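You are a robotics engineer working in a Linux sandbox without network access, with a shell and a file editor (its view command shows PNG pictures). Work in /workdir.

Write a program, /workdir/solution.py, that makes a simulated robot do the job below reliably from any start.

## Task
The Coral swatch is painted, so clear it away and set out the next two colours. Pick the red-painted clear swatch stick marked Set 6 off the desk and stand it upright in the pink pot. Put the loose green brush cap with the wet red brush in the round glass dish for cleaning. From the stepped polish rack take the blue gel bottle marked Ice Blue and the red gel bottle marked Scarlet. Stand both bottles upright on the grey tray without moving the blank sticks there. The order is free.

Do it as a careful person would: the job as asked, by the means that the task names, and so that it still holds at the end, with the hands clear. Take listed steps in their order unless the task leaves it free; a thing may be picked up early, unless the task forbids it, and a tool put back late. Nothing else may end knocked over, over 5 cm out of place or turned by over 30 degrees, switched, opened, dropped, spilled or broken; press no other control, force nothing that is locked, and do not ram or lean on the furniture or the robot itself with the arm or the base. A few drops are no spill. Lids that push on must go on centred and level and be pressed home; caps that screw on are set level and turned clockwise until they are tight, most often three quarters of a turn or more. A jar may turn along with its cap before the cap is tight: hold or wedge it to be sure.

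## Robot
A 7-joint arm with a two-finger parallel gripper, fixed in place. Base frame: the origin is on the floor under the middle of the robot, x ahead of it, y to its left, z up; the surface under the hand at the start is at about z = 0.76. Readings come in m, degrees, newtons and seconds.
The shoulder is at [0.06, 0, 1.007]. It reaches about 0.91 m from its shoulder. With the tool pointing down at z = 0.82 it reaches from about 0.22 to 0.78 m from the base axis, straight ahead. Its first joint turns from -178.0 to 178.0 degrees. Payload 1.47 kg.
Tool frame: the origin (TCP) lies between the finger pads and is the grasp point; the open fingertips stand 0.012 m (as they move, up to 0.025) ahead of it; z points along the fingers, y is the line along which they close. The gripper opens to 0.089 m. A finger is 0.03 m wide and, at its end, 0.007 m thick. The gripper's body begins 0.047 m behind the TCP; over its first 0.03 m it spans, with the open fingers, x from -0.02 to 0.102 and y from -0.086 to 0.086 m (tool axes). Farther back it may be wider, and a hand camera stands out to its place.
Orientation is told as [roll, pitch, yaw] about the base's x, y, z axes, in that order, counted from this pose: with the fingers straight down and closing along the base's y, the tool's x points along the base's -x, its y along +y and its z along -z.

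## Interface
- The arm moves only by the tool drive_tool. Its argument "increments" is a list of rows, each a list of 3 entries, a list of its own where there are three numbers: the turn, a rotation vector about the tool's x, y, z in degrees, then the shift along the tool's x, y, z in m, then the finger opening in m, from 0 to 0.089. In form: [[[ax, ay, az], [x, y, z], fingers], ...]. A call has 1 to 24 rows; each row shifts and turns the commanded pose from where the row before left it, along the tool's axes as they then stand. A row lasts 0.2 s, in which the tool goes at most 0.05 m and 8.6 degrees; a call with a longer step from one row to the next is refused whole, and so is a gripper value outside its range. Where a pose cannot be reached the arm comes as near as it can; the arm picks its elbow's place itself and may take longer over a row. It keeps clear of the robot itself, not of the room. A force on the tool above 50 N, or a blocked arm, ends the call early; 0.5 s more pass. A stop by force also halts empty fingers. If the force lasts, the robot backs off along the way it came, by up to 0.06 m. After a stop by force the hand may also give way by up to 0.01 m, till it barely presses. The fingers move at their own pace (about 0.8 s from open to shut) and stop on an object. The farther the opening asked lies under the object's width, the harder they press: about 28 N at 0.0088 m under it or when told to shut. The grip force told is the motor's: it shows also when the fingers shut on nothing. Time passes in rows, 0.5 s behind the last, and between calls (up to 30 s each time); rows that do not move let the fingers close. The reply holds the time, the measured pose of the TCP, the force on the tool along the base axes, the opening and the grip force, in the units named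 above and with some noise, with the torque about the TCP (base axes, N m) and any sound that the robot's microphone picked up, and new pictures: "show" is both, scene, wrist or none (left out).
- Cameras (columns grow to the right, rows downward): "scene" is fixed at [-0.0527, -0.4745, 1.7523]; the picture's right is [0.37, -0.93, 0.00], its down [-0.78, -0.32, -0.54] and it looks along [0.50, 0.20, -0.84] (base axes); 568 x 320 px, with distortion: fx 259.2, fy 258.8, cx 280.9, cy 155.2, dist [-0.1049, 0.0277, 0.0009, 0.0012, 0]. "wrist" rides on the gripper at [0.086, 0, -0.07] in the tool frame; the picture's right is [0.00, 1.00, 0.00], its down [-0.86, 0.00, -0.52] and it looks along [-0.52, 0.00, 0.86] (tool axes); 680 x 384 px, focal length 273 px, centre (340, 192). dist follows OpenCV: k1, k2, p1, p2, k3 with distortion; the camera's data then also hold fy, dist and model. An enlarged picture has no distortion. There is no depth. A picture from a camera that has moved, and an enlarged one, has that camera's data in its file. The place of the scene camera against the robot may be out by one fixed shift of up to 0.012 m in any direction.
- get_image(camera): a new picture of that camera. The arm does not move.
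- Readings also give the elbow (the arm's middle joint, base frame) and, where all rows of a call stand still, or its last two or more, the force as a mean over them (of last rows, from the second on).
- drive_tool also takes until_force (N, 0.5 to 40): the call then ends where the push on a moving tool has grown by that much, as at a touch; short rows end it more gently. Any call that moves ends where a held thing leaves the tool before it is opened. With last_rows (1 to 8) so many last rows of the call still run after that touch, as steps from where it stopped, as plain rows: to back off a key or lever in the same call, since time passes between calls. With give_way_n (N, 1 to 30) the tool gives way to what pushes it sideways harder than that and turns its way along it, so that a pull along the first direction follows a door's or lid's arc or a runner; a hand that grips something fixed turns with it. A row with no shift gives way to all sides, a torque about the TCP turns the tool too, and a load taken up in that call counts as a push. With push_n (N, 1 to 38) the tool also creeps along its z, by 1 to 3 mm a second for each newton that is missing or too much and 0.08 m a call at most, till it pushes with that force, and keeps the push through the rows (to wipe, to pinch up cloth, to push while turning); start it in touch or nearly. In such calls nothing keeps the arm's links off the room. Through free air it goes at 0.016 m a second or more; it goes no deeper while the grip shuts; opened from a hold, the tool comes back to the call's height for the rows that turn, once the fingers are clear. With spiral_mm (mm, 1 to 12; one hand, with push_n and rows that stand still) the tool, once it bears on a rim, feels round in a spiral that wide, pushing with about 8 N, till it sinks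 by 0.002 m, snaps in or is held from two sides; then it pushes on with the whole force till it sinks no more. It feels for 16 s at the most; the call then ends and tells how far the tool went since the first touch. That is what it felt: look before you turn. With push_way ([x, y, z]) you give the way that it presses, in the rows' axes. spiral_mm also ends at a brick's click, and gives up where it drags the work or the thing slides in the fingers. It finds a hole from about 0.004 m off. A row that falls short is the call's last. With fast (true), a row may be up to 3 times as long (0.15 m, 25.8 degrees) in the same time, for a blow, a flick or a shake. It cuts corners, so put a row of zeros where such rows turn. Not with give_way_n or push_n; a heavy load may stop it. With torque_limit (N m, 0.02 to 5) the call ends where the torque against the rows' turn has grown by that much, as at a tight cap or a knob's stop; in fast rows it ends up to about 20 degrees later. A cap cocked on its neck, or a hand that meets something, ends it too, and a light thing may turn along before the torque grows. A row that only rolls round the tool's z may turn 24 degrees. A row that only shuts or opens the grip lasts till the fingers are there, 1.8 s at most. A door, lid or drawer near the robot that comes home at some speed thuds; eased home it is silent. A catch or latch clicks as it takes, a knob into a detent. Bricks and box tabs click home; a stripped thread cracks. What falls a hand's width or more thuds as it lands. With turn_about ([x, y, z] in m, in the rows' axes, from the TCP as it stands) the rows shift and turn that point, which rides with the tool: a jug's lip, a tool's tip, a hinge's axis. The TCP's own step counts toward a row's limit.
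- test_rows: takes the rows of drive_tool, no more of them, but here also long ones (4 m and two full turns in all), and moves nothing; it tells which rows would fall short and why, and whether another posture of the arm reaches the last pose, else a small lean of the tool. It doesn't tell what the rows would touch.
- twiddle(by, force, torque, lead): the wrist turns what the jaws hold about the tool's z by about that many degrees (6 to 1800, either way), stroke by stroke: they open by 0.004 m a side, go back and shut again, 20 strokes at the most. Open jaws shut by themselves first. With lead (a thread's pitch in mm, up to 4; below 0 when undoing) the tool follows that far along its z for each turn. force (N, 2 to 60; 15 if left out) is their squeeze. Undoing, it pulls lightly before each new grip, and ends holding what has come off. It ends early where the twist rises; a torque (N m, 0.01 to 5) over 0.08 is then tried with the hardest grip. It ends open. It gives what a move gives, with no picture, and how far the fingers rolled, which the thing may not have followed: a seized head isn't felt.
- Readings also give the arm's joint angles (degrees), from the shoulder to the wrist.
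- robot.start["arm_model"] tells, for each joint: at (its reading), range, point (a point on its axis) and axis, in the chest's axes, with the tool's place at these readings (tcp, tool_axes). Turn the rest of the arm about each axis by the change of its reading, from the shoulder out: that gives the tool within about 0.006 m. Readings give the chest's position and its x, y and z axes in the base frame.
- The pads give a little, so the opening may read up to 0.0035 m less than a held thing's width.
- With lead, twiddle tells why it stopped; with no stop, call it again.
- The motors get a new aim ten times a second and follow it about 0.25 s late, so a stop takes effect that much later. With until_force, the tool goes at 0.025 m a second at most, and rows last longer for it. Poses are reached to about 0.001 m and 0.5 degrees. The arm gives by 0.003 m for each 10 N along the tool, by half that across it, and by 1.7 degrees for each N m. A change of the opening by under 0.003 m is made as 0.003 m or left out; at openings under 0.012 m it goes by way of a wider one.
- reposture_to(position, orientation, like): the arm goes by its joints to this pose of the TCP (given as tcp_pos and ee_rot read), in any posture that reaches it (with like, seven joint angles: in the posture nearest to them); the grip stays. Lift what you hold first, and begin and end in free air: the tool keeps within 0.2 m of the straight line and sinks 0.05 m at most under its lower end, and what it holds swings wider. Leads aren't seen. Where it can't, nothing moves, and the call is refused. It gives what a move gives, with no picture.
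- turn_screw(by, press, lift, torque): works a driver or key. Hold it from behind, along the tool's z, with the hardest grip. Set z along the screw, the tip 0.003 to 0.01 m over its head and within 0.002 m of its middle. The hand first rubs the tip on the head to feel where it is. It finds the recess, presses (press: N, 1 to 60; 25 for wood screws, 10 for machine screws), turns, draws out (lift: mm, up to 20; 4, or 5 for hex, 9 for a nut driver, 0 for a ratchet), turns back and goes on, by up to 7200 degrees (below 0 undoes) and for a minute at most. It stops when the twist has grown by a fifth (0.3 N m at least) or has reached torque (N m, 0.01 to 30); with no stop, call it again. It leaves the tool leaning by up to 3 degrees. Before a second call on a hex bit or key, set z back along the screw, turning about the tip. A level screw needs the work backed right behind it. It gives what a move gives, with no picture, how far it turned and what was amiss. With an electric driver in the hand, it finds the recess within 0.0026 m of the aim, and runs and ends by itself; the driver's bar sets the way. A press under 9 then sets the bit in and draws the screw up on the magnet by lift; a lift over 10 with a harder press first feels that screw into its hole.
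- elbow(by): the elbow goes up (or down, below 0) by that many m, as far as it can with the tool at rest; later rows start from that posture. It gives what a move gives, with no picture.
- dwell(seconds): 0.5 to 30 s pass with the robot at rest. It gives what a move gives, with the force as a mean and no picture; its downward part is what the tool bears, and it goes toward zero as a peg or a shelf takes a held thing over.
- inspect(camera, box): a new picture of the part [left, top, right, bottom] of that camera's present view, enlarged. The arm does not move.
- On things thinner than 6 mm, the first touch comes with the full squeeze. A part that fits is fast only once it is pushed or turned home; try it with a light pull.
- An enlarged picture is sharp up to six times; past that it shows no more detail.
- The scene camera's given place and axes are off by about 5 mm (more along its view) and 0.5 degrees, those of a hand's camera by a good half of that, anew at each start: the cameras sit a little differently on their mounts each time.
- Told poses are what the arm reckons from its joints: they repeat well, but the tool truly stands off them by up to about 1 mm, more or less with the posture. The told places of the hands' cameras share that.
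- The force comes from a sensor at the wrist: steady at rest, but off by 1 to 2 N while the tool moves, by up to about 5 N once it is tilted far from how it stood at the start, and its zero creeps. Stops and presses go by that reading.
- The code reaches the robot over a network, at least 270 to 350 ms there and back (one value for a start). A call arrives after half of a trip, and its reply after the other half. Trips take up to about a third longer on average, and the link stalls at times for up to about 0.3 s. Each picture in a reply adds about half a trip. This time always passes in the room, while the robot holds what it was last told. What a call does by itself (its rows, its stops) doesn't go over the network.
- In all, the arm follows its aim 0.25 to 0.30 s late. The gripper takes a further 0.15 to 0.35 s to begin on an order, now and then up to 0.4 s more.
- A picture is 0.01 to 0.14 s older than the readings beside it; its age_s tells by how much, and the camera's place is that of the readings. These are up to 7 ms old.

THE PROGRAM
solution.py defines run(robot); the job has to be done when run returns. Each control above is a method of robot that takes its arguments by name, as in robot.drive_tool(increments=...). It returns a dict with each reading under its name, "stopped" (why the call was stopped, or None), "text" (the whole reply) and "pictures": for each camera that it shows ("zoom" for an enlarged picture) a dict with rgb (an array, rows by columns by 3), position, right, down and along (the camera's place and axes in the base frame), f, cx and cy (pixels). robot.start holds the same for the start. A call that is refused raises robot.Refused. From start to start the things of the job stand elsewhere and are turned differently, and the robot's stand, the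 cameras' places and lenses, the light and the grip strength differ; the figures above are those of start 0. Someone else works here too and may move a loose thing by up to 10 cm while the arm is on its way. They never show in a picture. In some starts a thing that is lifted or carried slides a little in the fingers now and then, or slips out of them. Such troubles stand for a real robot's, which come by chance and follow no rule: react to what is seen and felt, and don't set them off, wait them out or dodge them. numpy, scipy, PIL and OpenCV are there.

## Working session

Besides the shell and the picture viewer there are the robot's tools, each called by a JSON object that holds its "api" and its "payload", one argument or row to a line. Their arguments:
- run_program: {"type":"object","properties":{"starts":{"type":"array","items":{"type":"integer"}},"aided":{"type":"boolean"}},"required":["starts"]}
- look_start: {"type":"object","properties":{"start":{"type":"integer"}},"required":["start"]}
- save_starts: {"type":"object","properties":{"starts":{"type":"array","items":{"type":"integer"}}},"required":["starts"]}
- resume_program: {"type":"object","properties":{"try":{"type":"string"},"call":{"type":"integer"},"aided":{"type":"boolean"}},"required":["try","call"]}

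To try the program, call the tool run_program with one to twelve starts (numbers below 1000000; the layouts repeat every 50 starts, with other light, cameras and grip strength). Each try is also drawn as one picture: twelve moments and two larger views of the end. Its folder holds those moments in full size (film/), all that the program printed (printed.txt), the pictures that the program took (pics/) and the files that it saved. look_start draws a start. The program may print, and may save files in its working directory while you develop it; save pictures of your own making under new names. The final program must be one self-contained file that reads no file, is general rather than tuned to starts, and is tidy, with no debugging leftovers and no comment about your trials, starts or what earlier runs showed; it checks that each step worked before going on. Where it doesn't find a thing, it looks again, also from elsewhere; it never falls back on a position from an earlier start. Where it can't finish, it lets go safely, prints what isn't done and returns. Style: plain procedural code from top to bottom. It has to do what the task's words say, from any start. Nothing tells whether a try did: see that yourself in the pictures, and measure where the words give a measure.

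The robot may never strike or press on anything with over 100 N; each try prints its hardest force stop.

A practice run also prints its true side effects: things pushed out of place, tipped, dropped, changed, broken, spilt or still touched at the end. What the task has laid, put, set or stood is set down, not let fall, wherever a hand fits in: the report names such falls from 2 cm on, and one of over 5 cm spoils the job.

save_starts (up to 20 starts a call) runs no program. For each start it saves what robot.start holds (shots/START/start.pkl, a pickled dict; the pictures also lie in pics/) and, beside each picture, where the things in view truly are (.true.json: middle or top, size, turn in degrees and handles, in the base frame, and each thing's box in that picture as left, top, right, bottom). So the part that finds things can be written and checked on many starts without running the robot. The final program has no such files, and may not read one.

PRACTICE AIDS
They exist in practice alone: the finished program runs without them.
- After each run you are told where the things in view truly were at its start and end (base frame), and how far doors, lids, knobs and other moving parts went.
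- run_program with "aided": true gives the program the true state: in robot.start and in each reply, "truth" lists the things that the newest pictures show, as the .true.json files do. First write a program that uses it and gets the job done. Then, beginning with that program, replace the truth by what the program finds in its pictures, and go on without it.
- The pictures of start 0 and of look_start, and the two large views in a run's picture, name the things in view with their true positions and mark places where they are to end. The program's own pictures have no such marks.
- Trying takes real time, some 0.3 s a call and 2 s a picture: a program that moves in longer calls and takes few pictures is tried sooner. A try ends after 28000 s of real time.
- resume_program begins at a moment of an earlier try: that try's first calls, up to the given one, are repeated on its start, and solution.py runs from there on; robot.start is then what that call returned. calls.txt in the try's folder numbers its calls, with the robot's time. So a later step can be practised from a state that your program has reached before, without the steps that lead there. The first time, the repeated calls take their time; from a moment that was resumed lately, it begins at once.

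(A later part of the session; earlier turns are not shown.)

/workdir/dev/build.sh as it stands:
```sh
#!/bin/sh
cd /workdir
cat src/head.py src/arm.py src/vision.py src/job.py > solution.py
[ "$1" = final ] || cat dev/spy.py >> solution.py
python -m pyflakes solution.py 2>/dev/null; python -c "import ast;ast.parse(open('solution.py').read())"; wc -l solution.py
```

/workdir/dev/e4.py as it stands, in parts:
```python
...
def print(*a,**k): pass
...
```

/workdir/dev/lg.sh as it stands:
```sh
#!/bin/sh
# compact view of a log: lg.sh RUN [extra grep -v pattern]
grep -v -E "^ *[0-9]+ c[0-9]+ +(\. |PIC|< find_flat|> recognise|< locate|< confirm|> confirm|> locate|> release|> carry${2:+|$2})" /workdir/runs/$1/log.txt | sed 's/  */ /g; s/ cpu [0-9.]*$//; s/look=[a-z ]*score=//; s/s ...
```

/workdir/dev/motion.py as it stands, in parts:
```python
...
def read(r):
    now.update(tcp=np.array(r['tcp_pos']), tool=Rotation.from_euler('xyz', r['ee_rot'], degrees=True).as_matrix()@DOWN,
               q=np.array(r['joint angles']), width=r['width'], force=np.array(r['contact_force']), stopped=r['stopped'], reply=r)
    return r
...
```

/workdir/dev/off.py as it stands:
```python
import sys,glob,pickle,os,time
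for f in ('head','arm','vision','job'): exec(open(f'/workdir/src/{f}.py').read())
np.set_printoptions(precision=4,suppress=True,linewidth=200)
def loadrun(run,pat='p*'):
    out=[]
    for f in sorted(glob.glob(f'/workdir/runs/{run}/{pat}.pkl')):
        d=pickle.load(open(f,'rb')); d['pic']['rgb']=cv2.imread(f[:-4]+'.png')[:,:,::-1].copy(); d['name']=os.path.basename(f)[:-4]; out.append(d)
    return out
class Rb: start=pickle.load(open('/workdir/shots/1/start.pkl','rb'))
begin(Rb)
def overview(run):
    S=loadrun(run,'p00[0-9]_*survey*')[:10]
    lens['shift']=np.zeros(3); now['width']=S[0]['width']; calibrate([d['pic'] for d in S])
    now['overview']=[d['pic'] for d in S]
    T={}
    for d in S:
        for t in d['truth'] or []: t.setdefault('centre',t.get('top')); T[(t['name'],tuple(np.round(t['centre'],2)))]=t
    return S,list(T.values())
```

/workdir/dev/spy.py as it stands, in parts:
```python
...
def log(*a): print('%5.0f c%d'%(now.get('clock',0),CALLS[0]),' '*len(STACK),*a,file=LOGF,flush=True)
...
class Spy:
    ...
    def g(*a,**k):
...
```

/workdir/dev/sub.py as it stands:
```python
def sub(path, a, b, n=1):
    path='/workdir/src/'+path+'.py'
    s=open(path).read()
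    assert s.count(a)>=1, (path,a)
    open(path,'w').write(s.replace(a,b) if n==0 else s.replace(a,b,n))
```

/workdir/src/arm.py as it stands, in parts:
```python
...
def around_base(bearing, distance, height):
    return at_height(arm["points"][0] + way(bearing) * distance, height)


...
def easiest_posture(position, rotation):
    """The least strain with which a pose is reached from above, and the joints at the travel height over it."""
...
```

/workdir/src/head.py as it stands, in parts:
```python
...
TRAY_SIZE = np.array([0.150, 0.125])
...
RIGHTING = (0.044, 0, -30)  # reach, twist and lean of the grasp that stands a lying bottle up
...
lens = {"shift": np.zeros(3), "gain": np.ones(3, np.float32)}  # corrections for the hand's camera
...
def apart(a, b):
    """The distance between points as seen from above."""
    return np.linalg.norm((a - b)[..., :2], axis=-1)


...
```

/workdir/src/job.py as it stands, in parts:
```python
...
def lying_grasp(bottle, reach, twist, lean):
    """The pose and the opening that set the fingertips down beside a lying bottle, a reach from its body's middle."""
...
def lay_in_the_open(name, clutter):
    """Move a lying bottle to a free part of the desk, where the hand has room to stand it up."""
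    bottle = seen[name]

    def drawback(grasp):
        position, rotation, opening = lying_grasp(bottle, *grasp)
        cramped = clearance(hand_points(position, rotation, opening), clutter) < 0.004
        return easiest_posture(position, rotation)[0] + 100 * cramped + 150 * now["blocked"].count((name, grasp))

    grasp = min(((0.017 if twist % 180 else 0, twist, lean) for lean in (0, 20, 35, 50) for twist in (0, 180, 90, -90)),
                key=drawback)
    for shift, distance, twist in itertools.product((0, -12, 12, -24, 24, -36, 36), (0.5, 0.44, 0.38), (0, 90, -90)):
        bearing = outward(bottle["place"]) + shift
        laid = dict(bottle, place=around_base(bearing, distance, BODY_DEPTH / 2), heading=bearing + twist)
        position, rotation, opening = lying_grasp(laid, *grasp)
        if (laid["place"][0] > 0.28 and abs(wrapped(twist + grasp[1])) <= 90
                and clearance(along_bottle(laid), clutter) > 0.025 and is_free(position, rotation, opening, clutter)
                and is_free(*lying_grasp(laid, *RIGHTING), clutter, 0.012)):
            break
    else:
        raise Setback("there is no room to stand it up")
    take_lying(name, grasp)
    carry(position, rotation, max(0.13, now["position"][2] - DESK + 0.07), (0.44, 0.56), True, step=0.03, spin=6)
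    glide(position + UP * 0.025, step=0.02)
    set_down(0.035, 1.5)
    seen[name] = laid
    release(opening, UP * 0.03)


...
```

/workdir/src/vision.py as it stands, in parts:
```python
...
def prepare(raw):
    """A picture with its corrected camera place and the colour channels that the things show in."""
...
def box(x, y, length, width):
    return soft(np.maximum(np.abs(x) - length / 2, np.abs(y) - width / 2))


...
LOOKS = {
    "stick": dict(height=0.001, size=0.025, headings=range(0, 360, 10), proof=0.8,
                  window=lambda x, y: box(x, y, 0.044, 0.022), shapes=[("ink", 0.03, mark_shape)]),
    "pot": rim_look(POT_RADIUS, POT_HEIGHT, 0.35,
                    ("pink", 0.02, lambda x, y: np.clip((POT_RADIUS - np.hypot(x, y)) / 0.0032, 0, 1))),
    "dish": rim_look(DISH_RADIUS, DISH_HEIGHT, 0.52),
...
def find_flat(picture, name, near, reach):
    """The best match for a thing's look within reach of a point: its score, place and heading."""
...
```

```bash
cd /workdir; grep -B7 "recognise = None" runs/057_start112/log.txt | grep -E "find_flat|recognise|PIC" | cut -c1-170; grep "find_flat pic tray" runs/057_start112/log.txt | head -8 | cut -c1-170; cat > /tmp/e.py <<'EOF'
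exec(open('/workdir/dev/off.py').read())
for tw in (0,90,-90):
  for b in (20,0,-30,-50):
    print(tw,b,[round(easiest_posture(*lying_grasp(dict(place=around_base(b,d,0.008),heading=b+tw),*RIGHTING)[:2])[0],0) for d in (0.34,0.36,0.38,0.40,0.42,0.44,0.46,0.48,0.5,0.51,0.52)])
EOF
python /tmp/e.py | sed 's/np.float64//g'
```

```text
  242 c133    > recognise tray [ 0.8032 -0.2115  0.764 ] 0.15
  242 c134     PIC p036_blue_locate_rec
  242 c134     < find_flat pic tray [ 0.8032 -0.2115  0.764 ] 0.15 = {look=tray score=0.5256 place=[ 0.7162 -0.2601  0.764 ] heading=90}  cpu 0.4
  242 c135     PIC p037_blue_locate_rec_z
  242 c135     < find_flat pic tray [ 0.7162 -0.2601  0.764 ] 0.008 = {look=tray score=0.5195 place=[ 0.7189 -0.261   0.764 ] heading=90}  cpu 0.3
  242 c135    < recognise = None  cpu 0.9
  249 c139    > recognise tray [ 0.8032 -0.2115  0.764 ] 0.15
  249 c140     PIC p038_blue_locate_rec
  249 c140     < find_flat pic tray [ 0.8032 -0.2115  0.764 ] 0.15 = {look=tray score=0.5723 place=[ 0.7143 -0.2546  0.764 ] heading=90}  cpu 0.4
  249 c141     PIC p039_blue_locate_rec_z
  249 c141     < find_flat pic tray [ 0.7143 -0.2546  0.764 ] 0.008 = {look=tray score=0.5724 place=[ 0.7163 -0.2593  0.764 ] heading=129}  cpu 0.3
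  249 c141    < recognise = None  cpu 0.8
  229 c129    < find_flat pic tray [ 0.8284 -0.1361  0.764 ] 0.34 = {look=tray score=0.5088 place=[ 0.7688 -0.2764  0.764 ] heading=0}  cpu 0.5
  229 c129    < find_flat pic tray [ 0.6561 -0.1608  0.764 ] 0.34 = {look=tray score=0.5878 place=[ 0.7731 -0.2649  0.764 ] heading=165.4}  cpu 0.5
  229 c129    < find_flat pic tray [ 0.5326 -0.397   0.764 ] 0.34 = {look=tray score=0.6082 place=[ 0.8032 -0.2115  0.764 ] heading=7.8}  cpu 0.5
  229 c129    < find_flat pic tray [ 0.3486 -0.5472  0.764 ] 0.34 = {look=tray score=0.5678 place=[ 0.5765 -0.6384  0.764 ] heading=-1.4}  cpu 0.5
  242 c134     < find_flat pic tray [ 0.8032 -0.2115  0.764 ] 0.15 = {look=tray score=0.5256 place=[ 0.7162 -0.2601  0.764 ] heading=90}  cpu 0.4
  242 c135     < find_flat pic tray [ 0.7162 -0.2601  0.764 ] 0.008 = {look=tray score=0.5195 place=[ 0.7189 -0.261   0.764 ] heading=90}  cpu 0.3
  249 c140     < find_flat pic tray [ 0.8032 -0.2115  0.764 ] 0.15 = {look=tray score=0.5723 place=[ 0.7143 -0.2546  0.764 ] heading=90}  cpu 0.4
  249 c141     < find_flat pic tray [ 0.7143 -0.2546  0.764 ] 0.008 = {look=tray score=0.5724 place=[ 0.7163 -0.2593  0.764 ] heading=129}  cpu 0.3
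0 20 [(0.0), (0.0), (0.0), (0.0), (0.0), (0.0), (0.0), (0.0), (0.0), inf, inf]
0 0 [(0.0), (0.0), (0.0), (0.0), (0.0), (0.0), (0.0), (0.0), (0.0), inf, inf]
0 -30 [(0.0), (0.0), (0.0), (0.0), (0.0), (0.0), (0.0), (0.0), (0.0), inf, inf]
0 -50 [(0.0), (0.0), (0.0), (0.0), (0.0), (0.0), (0.0), (0.0), (0.0), inf, inf]
90 20 [(5.0), (5.0), (6.0), (5.0), (5.0), (4.0), (5.0), (4.0), (4.0), (5.0), (5.0)]
90 0 [(5.0), (5.0), (6.0), (5.0), (5.0), (4.0), (5.0), (4.0), (4.0), (5.0), (5.0)]
90 -30 [(5.0), (5.0), (6.0), (5.0), (5.0), (4.0), (5.0), (4.0), (4.0), (5.0), (5.0)]
90 -50 [(5.0), (5.0), (6.0), (5.0), (5.0), (4.0), (5.0), (4.0), (4.0), (5.0), (5.0)]
-90 20 [(5.0), (5.0), (6.0), (5.0), (5.0), (4.0), (4.0), (4.0), (5.0), (5.0), (5.0)]
-90 0 [(5.0), (5.0), (6.0), (5.0), (5.0), (4.0), (4.0), (4.0), (5.0), (5.0), (5.0)]
-90 -30 [(5.0), (5.0), (6.0), (5.0), (5.0), (4.0), (4.0), (4.0), (5.0), (5.0), (5.0)]
-90 -50 [(5.0), (5.0), (6.0), (5.0), (5.0), (4.0), (4.0), (4.0), (5.0), (5.0), (5.0)]
```

```bash
cd /workdir; sed -i 's/(0.5, 0.44, 0.38), (0, 90, -90)):/(0.47, 0.42, 0.37), (0, 90, -90)):/' src/job.py; grep -c "0.47, 0.42, 0.37" src/job.py; cat > /tmp/e.py <<'EOF'
exec(open('/workdir/dev/off.py').read())
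ims=[]
for n in ('p038','p039','p009','p041'):
    d=loadrun('057_start112',n+'*')[0]; lens.update(d['lens']); p=prepare(d['pic'])
    v=((p['violet']-0.01)/0.04*255).astype(np.uint8)
    ims.append(np.hstack([d['pic']['rgb'][:,:,::-1],np.dstack([v]*3)]))
cv2.imwrite('/tmp/s.png',cv2.resize(np.vstack(ims),None,fx=0.7,fy=0.7,interpolation=cv2.INTER_AREA))
EOF
python /tmp/e.py
```

```text
1
```

View /tmp/s.png

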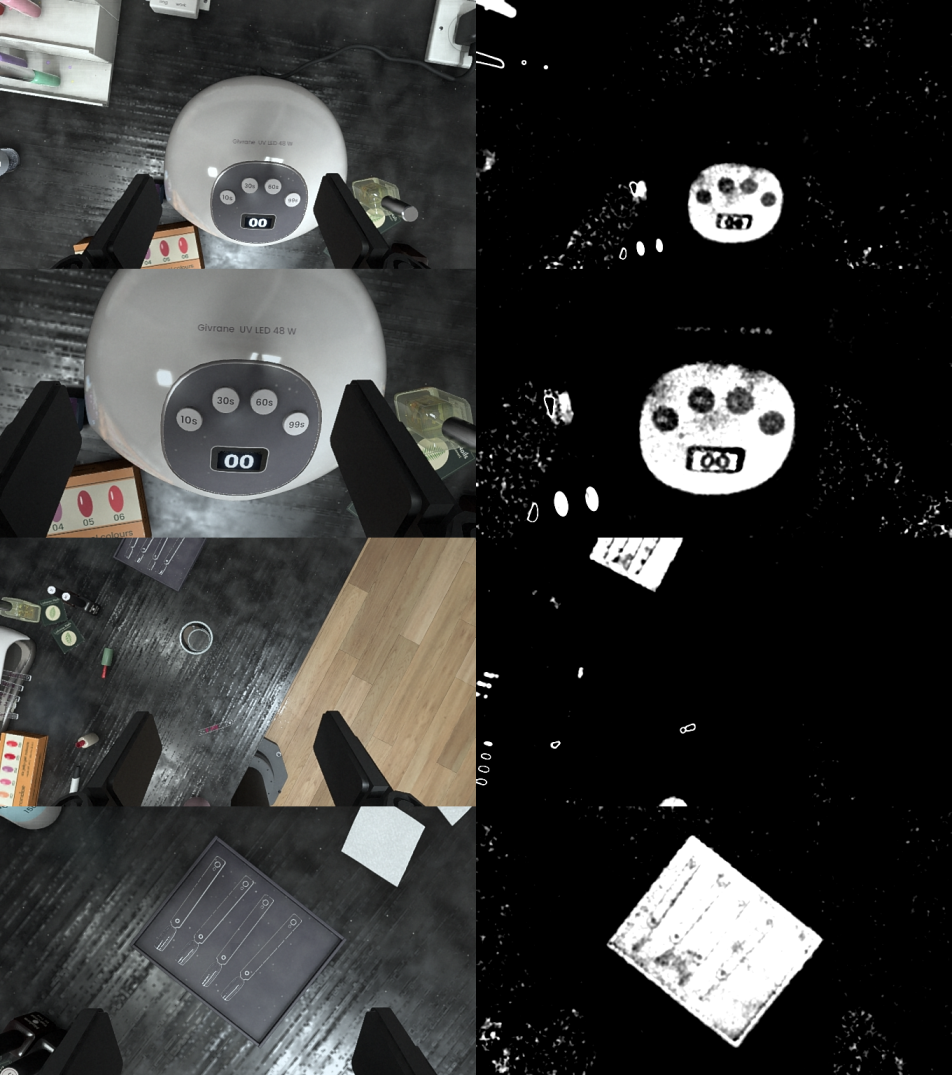

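```bash
cd /workdir; cat > dev/ev13.py <<'EOF'
exec(open('/workdir/dev/off.py').read())
import re
A=LOOKS['tray']
def band(w): return dict(A,window=lambda x,y: box(x,y,*(TRAY_SIZE+2*w))-box(x,y,*(TRAY_SIZE-2*w)))
V={'old':A,'b15':band(0.015),'b10':band(0.010),'b7':band(0.007)}
res={k:[] for k in V}; neg={k:[] for k in V}; err={k:[] for k in V}
for run in sorted(sum((glob.glob('/workdir/runs/'+g) for g in sys.argv[1:]),[])):
    run=run.split('/')[-1]; L=open(f'/workdir/runs/{run}/log.txt').read().split('\n'); got=[]
    for i,l in enumerate(L):
        m=re.search(r'< find_flat pic tray \[([^\]]*)\] 0.008',l)
        if m:
            name=re.search(r'PIC (\S+)',L[i-1])[1]
            if 'locate' in name: got.append((name,np.array([float(v) for v in m[1].split()])))
    fake=[g for g in got if g[1][1]>-0.4]; got=[g for g in got if g[1][1]<-0.4]
    if not got: continue
    for name,place in (got[0],got[-1]):
        d=loadrun(run,name)[0]; lens.update(d['lens']); p=prepare(d['pic'])
        true=np.array([0.58,-0.595 if place[1]>-0.62 else -0.645,0])
        for k in V:
            LOOKS['tray']=V[k]; f=find_flat(p,'tray',place,0.03); res[k].append((round(f['score'],2),run[-3:],name[:4])); err[k].append(apart(f['place'],true)*1000)
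    for name in ['p005*','p007*']+[g[0] for g in fake]:
        p=prepare(loadrun(run,name)[0]['pic'])
        for k in V:
            LOOKS['tray']=V[k]; neg[k].append((round(find_flat(p,'tray',np.array([0.77,-0.22,0.764]),0.12)['score'],2),run[-3:],name[:4]))
for k in V: print(k,sorted(res[k])[:4],'median',np.median([r[0] for r in res[k]]),'err %.1f %.1f'%(np.mean(err[k]),np.max(err[k])),'\n    neg',sorted(neg[k])[-5:])
EOF
python dev/ev13.py '05[2-7]_*' '037_*' '032_*'
```

```text
old [(0.74, 't51', 'p072'), (0.77, '114', 'p076'), (0.77, '115', 'p132'), (0.77, '153', 'p078')] median 0.83 err 2.2 3.7 
    neg [(0.58, 't69', 'p007'), (0.59, '111', 'p007'), (0.59, '112', 'p007'), (0.59, '113', 'p007'), (0.59, 't52', 'p007')]
b15 [(0.7, 't51', 'p072'), (0.73, '114', 'p076'), (0.73, '153', 'p078'), (0.73, '154', 'p078')] median 0.81 err 2.1 3.6 
    neg [(0.53, '113', 'p007'), (0.53, '117', 'p005'), (0.53, 't56', 'p005'), (0.53, 't61', 'p005'), (0.53, 't67', 'p005')]
b10 [(0.67, '154', 'p078'), (0.68, 't50', 'p063'), (0.68, 't51', 'p072'), (0.69, '114', 'p076')] median 0.78 err 2.1 3.6 
    neg [(0.48, '118', 'p005'), (0.48, '152', 'p005'), (0.48, 't52', 'p005'), (0.48, 't56', 'p005'), (0.48, 't69', 'p005')]
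b7 [(0.6, '154', 'p078'), (0.63, 't50', 'p063'), (0.64, '114', 'p076'), (0.65, '151', 'p078')] median 0.73 err 2.0 3.7 
    neg [(0.42, 't61', 'p005'), (0.42, 't64', 'p005'), (0.42, 't64', 'p005'), (0.42, 't69', 'p005'), (0.43, '117', 'p005')]
```

```bash
cd /workdir; cat > /tmp/t5.py <<'EOF'
import sys; sys.path.insert(0,'/workdir/dev')
from sub import sub
sub('vision','''proof=0.62,
                 window=lambda x, y: box(x, y, *(TRAY_SIZE + 0.03)),
''','''proof=0.56,
                 window=lambda x, y: box(x, y, *(TRAY_SIZE + 0.02)) - box(x, y, *(TRAY_SIZE - 0.02)),
''')
sub('job','''    stands = [(-50, 0.4, 10), (-20, 0.38, 15), (10, 0.38, 15), (40, 0.38, 15), (20, 0.6, 45), (-10, 0.6, 45)]
    stands += [(bearing, 0.52, 31) for bearing in (15, -15, -40, -62)]
''','''    stands = [(-50, 0.4, 10), (-20, 0.38, 15), (10, 0.38, 15), (40, 0.38, 15)]
    stands += [(bearing, 0.52, 31) for bearing in (15, -15, -40, -62)]
    stands += [(bearing, 0.6, 45) for bearing in (-45, -10, 20)]
''')
EOF
python /tmp/t5.py; dev/build.sh; sed -i "s/'p00\[0-9\]_\*survey\*')\[:10\]/'p0[01][0-9]_*survey*')[:11]/" dev/off.py; grep -n survey dev/off.py
```

```text
1427 solution.py
12:    S=loadrun(run,'p0[01][0-9]_*survey*')[:11]
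```

{"api": "run_program", "payload": {
  "starts": [162],
  "aided": true
}}

```text
start 162: the program ran to its end; ended at 559 s after 335 calls; force stops 0; side effects: none; picture: runs/058_start162/film.png
truly, at the start (base frame, m): swatch stick middle [0.3, -0.38, 0.762], turned -134.0 degrees; brush pot middle [0.262, -0.199, 0.798], turned 36.0 degrees; gel polish bottle middle [0.84, 0.129, 0.785], turned -121.0 degrees; swatch tray top [0.58, -0.645, 0.763], turned -90.0 degrees; gel polish bottle middle [0.908, 0.088, 0.817], turned -106.0 degrees; brush cap middle [0.566, -0.386, 0.768], turned 16.0 degrees; glass dish middle [0.423, -0.515, 0.775], turned 2.0 degrees; emery board middle [0.5, 0.13, 0.762], turned -82.0 degrees; marker pen middle [0.5, -0.111, 0.766], turned 17.0 degrees; gel polish box lid middle [0.614, -0.108, 0.779], turned to -0.0 degrees (shut 0.0, open 150.0); marker cap middle [0.517, -0.162, 0.766], turned 17.0 degrees
truly, at the end (base frame, m): brush pot middle [0.262, -0.199, 0.798], turned 36.0 degrees; gel polish bottle middle [0.527, -0.686, 0.783], turned 170.0 degrees; swatch tray top [0.58, -0.645, 0.763], turned -90.0 degrees; gel polish bottle middle [0.525, -0.604, 0.783], turned -164.0 degrees; brush cap middle [0.425, -0.519, 0.783], turned -144.0 degrees; glass dish middle [0.423, -0.515, 0.775], turned 2.0 degrees; brush cap middle [0.525, -0.604, 0.797], turned -164.0 degrees; brush cap middle [0.527, -0.686, 0.797], turned 170.0 degrees; swatch stick middle [0.555, -0.647, 0.765], turned 86.0 degrees; swatch stick middle [0.582, -0.645, 0.765], turned 91.0 degrees; swatch tray middle [0.58, -0.645, 0.764], turned -90.0 degrees; swatch stick middle [0.609, -0.647, 0.765], turned 88.0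 degrees; swatch stick middle [0.636, -0.645, 0.765], turned 93.0 degrees; brush cap middle [0.646, -0.471, 0.794], turned -89.0 degrees; brush cap middle [0.673, -0.47, 0.794], turned 3.0 degrees; cleanser pump middle [0.799, -0.63, 0.888], slid to -0.0 (shut 0.0, open 0.012)
truly, parts that move: gel polish box lid turns from 0 (shut) to 150 (open) degrees: -0 at the start, -0 to -0 on the way, -0 at the end; nail tip case lid turns from 0 (shut) to 115 (open) degrees: -0 at the start, -0 to -0 on the way, -0 at the end; ten second key slides from 0 (shut) to 2 (open) mm: -0 at the start, -0 to -0 on the way, -0 at the end; thirty second key slides from 0 (shut) to 2 (open) mm: -0 at the start, -0 to -0 on the way, -0 at the end; sixty second key slides from 0 (shut) to 2 (open) mm: -0 at the start, -0 to -0 on the way, -0 at the end; low heat key slides from 0 (shut) to 2 (open) mm: -0 at the start, -0 to -0 on the way, -0 at the end; cleanser pump slides from 0 (shut) to 12 (open) mm: -0 at the start, -0 to -0 on the way, -0 at the end
Setback with the brush cap: stopped in row 4: the held thing left the tool; the commanded pose is now the measured one.
Done: swatch stick upright in the pink pot.
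Done: brush cap in the glass dish.
Done: Ice Blue bottle on the tray.
Done: Scarlet bottle on the tray.
t 558.4 pics 94 cpu 54 MB 177
```

```bash
cd /workdir; grep "find_flat pic tray" runs/058_start162/log.txt | head -8 | cut -c1-150; dev/lg.sh 058_start162 | sed -n '/attempt cap/,/attempt blue/p' | head -24; grep -E "left the tool" runs/058_start162/log.txt | cut -c1-150; sed -n 3,45p runs/058_start162/log.txt | grep -E "repos|REF" | cut -c1-110
```

```text
  364 c204    < find_flat pic tray [0.6568 0.1561 0.764 ] 0.34 = {look=tray score=0.4485 place=[0.7702 0.3392 0.764 ] heading=105.4}  cpu 0.3
  364 c204    < find_flat pic tray [ 0.6552 -0.1624  0.764 ] 0.34 = {look=tray score=0.4629 place=[ 0.7743 -0.2872  0.764 ] heading=93.6}  cpu 0.3
  364 c204    < find_flat pic tray [ 0.5312 -0.3992  0.764 ] 0.34 = {look=tray score=0.4698 place=[ 0.574 -0.643  0.764] heading=0.4}  cpu 0.3
  364 c204    < find_flat pic tray [ 0.3475 -0.5472  0.764 ] 0.34 = {look=tray score=0.4815 place=[ 0.5754 -0.6441  0.764 ] heading=-0.6}  cpu 0.3
  364 c204    < find_flat pic tray [ 0.6089 -0.5538  0.764 ] 0.34 = {look=tray score=0.7574 place=[ 0.5788 -0.6464  0.764 ] heading=0}  cpu 0.3
  364 c204    < find_flat pic tray [ 0.827  -0.1375  0.764 ] 0.34 = {look=tray score=0.4686 place=[ 0.7588 -0.2961  0.764 ] heading=90.4}  cpu 0.3
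  364 c204    < find_flat pic tray [0.7922 0.2628 0.764 ] 0.34 = {look=tray score=0.4396 place=[0.8342 0.349  0.764 ] heading=0.9}  cpu 0.3
  375 c209     < find_flat pic tray [ 0.5788 -0.6464  0.764 ] 0.15 = {look=tray score=0.8015 place=[ 0.5782 -0.6469  0.764 ] heading=-0.6}  cpu 0.2
 227 c126 > attempt cap fn fn False
 235 c132 < recognise = {0.8242 [ 0.4219 -0.5154 0.791 ] h0} TRUE [0.423, -0.515, 0.775] yaw 2.0 tilt 0
 254 c138 < recognise = {0.8913 [ 0.5689 -0.3985 0.768 ] h106.1} TRUE [0.566, -0.386, 0.768] yaw 16.0 tilt 90
 266 c146 < recognise = {0.7876 [ 0.569 -0.3958 0.768 ] h107.1} TRUE [0.566, -0.386, 0.768] yaw 16.0 tilt 90
 280 c151 ! carry stopped in row 4: the held thing left the tool; the commanded pose is now the measured one
 280 c151 > recover cap
 286 c155 > cap_is_done
 294 c162 < recognise = {0.8304 [ 0.4219 -0.5155 0.791 ] h0} TRUE [0.423, -0.515, 0.775] yaw 2.0 tilt 0
 294 c162 < cap_is_done = False
 301 c168 < recognise = {0.8276 [ 0.4219 -0.5155 0.791 ] h0} TRUE [0.423, -0.515, 0.775] yaw 2.0 tilt 0
 307 c174 < recognise = {0.9024 [ 0.5419 -0.5058 0.768 ] h282.1} TRUE [0.546, -0.517, 0.768] yaw 11.0 tilt 90
 321 c182 < recognise = {0.7597 [ 0.5444 -0.5084 0.768 ] h280.4} TRUE [0.546, -0.517, 0.768] yaw 11.0 tilt 90
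 341 c190 INHAND brush cap [-11. 0. 26.] tilt 60 w 0.0152
 341 c191 < recognise = {0.8168 [ 0.4218 -0.5158 0.791 ] h0} TRUE [0.423, -0.515, 0.775] yaw 2.0 tilt 0
 357 c197 > cap_is_done
 364 c204 < recognise = {0.7902 [ 0.422 -0.5158 0.791 ] h0} TRUE [0.423, -0.515, 0.775] yaw 2.0 tilt 0
 364 c204 < cap_is_done = True
 364 c204 < attempt = True
 364 c204 > attempt blue fn fn False
 530 c312 > attempt cap fn fn True
 530 c312 > cap_is_done
 539 c318 < recognise = {0.7906 [ 0.422 -0.5158 0.791 ] h0} TRUE [0.423, -0.515, 0.775] yaw 2.0 tilt 0
 539 c318 < cap_is_done = True
 539 c318 < attempt = True
  113 c69     . drive 1 [ 0.3029 -0.3803  0.7892] q [-51.  15.   2. 133. -44.  38. 121.] F [0.3, -0.8, 0.7] w 0.0099 2.8 stopped in row 1: the held th
  280 c151    . drive 4 [ 0.4778 -0.4276  0.901 ] q [-40.  28.  -7.  91.   4.  61.  17.] F [0.5, -0.3, 0.4] w 0.005 0.0 stopped in row 4: the held thi
  280 c151   ! carry stopped in row 4: the held thing left the tool; the commanded pose is now the measured one
    4 c1     . repos 0 [ 0.3175 -0.3066  1.0604] q [-50. -24.  -0. 128.  -0.  66.   0.] F [0.1, -0.5, 0.0] w 0
    9 c4     . repos 0 [ 0.4172 -0.1311  1.0601] q [-20. -31.  -0. 135.  -0.  61.   0.] F [0.4, -0.1, -0.1] w 
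   13 c7     . repos 0 [0.4348 0.0667 1.06  ] q [ 10. -32.   0. 135.   0.  61.  -0.] F [0.0, -0.1, -0.1] w 0.0
   17 c10     . repos 0 [0.3519 0.2439 1.0598] q [ 39. -31.   1. 135.   1.  61.  -1.] F [0.1, -0.4, -0.1] w 0.
   22 c13     . repos 0 [0.5622 0.134  1.0598] q [ 16. -13.  -0. 128.  -0.  34.   0.] F [0.2, 0.2, 0.0] w 0.08
   25 c16     . repos 0 [ 0.5617 -0.1361  1.0596] q [-14. -13.  -1. 128.   0.  35.  -1.] F [0.3, 0.3, -0.1] w 
   28 c19     . repos 0 [ 0.4582 -0.3351  1.0593] q [-39. -13.  -1. 128.   0.  35.  -0.] F [0.2, -0.1, -0.2] w
   32 c22     . repos 0 [ 0.3032 -0.46    1.0598] q [-60. -13.  -2. 128.  -0.  35.   0.] F [-0.2, -0.2, -0.5] 
   35 c25     . repos 0 [ 0.4847 -0.424   1.0597] q [-50.  -2.   5. 125.  -0.  12.   0.] F [0.2, 0.1, 0.2] w 0
   39 c28     . repos 0 [ 0.6511 -0.1022  1.0601] q [-30.  -2.  20. 125.   2.  12.  -1.] F [0.4, 0.2, -0.3] w 
   44 c31     . repos 0 [0.6237 0.2044 1.0597] q [  8.  -2.  12. 125.   1.  12.  -1.] F [0.5, 0.1, 0.2] w 0.08
   51 c34    . repos 0 [ 0.279  -0.2172  1.002 ] q [-18. -45. -21. 148. -17.  67.  16.] F [0.0, -0.5, -0.2] w 
```

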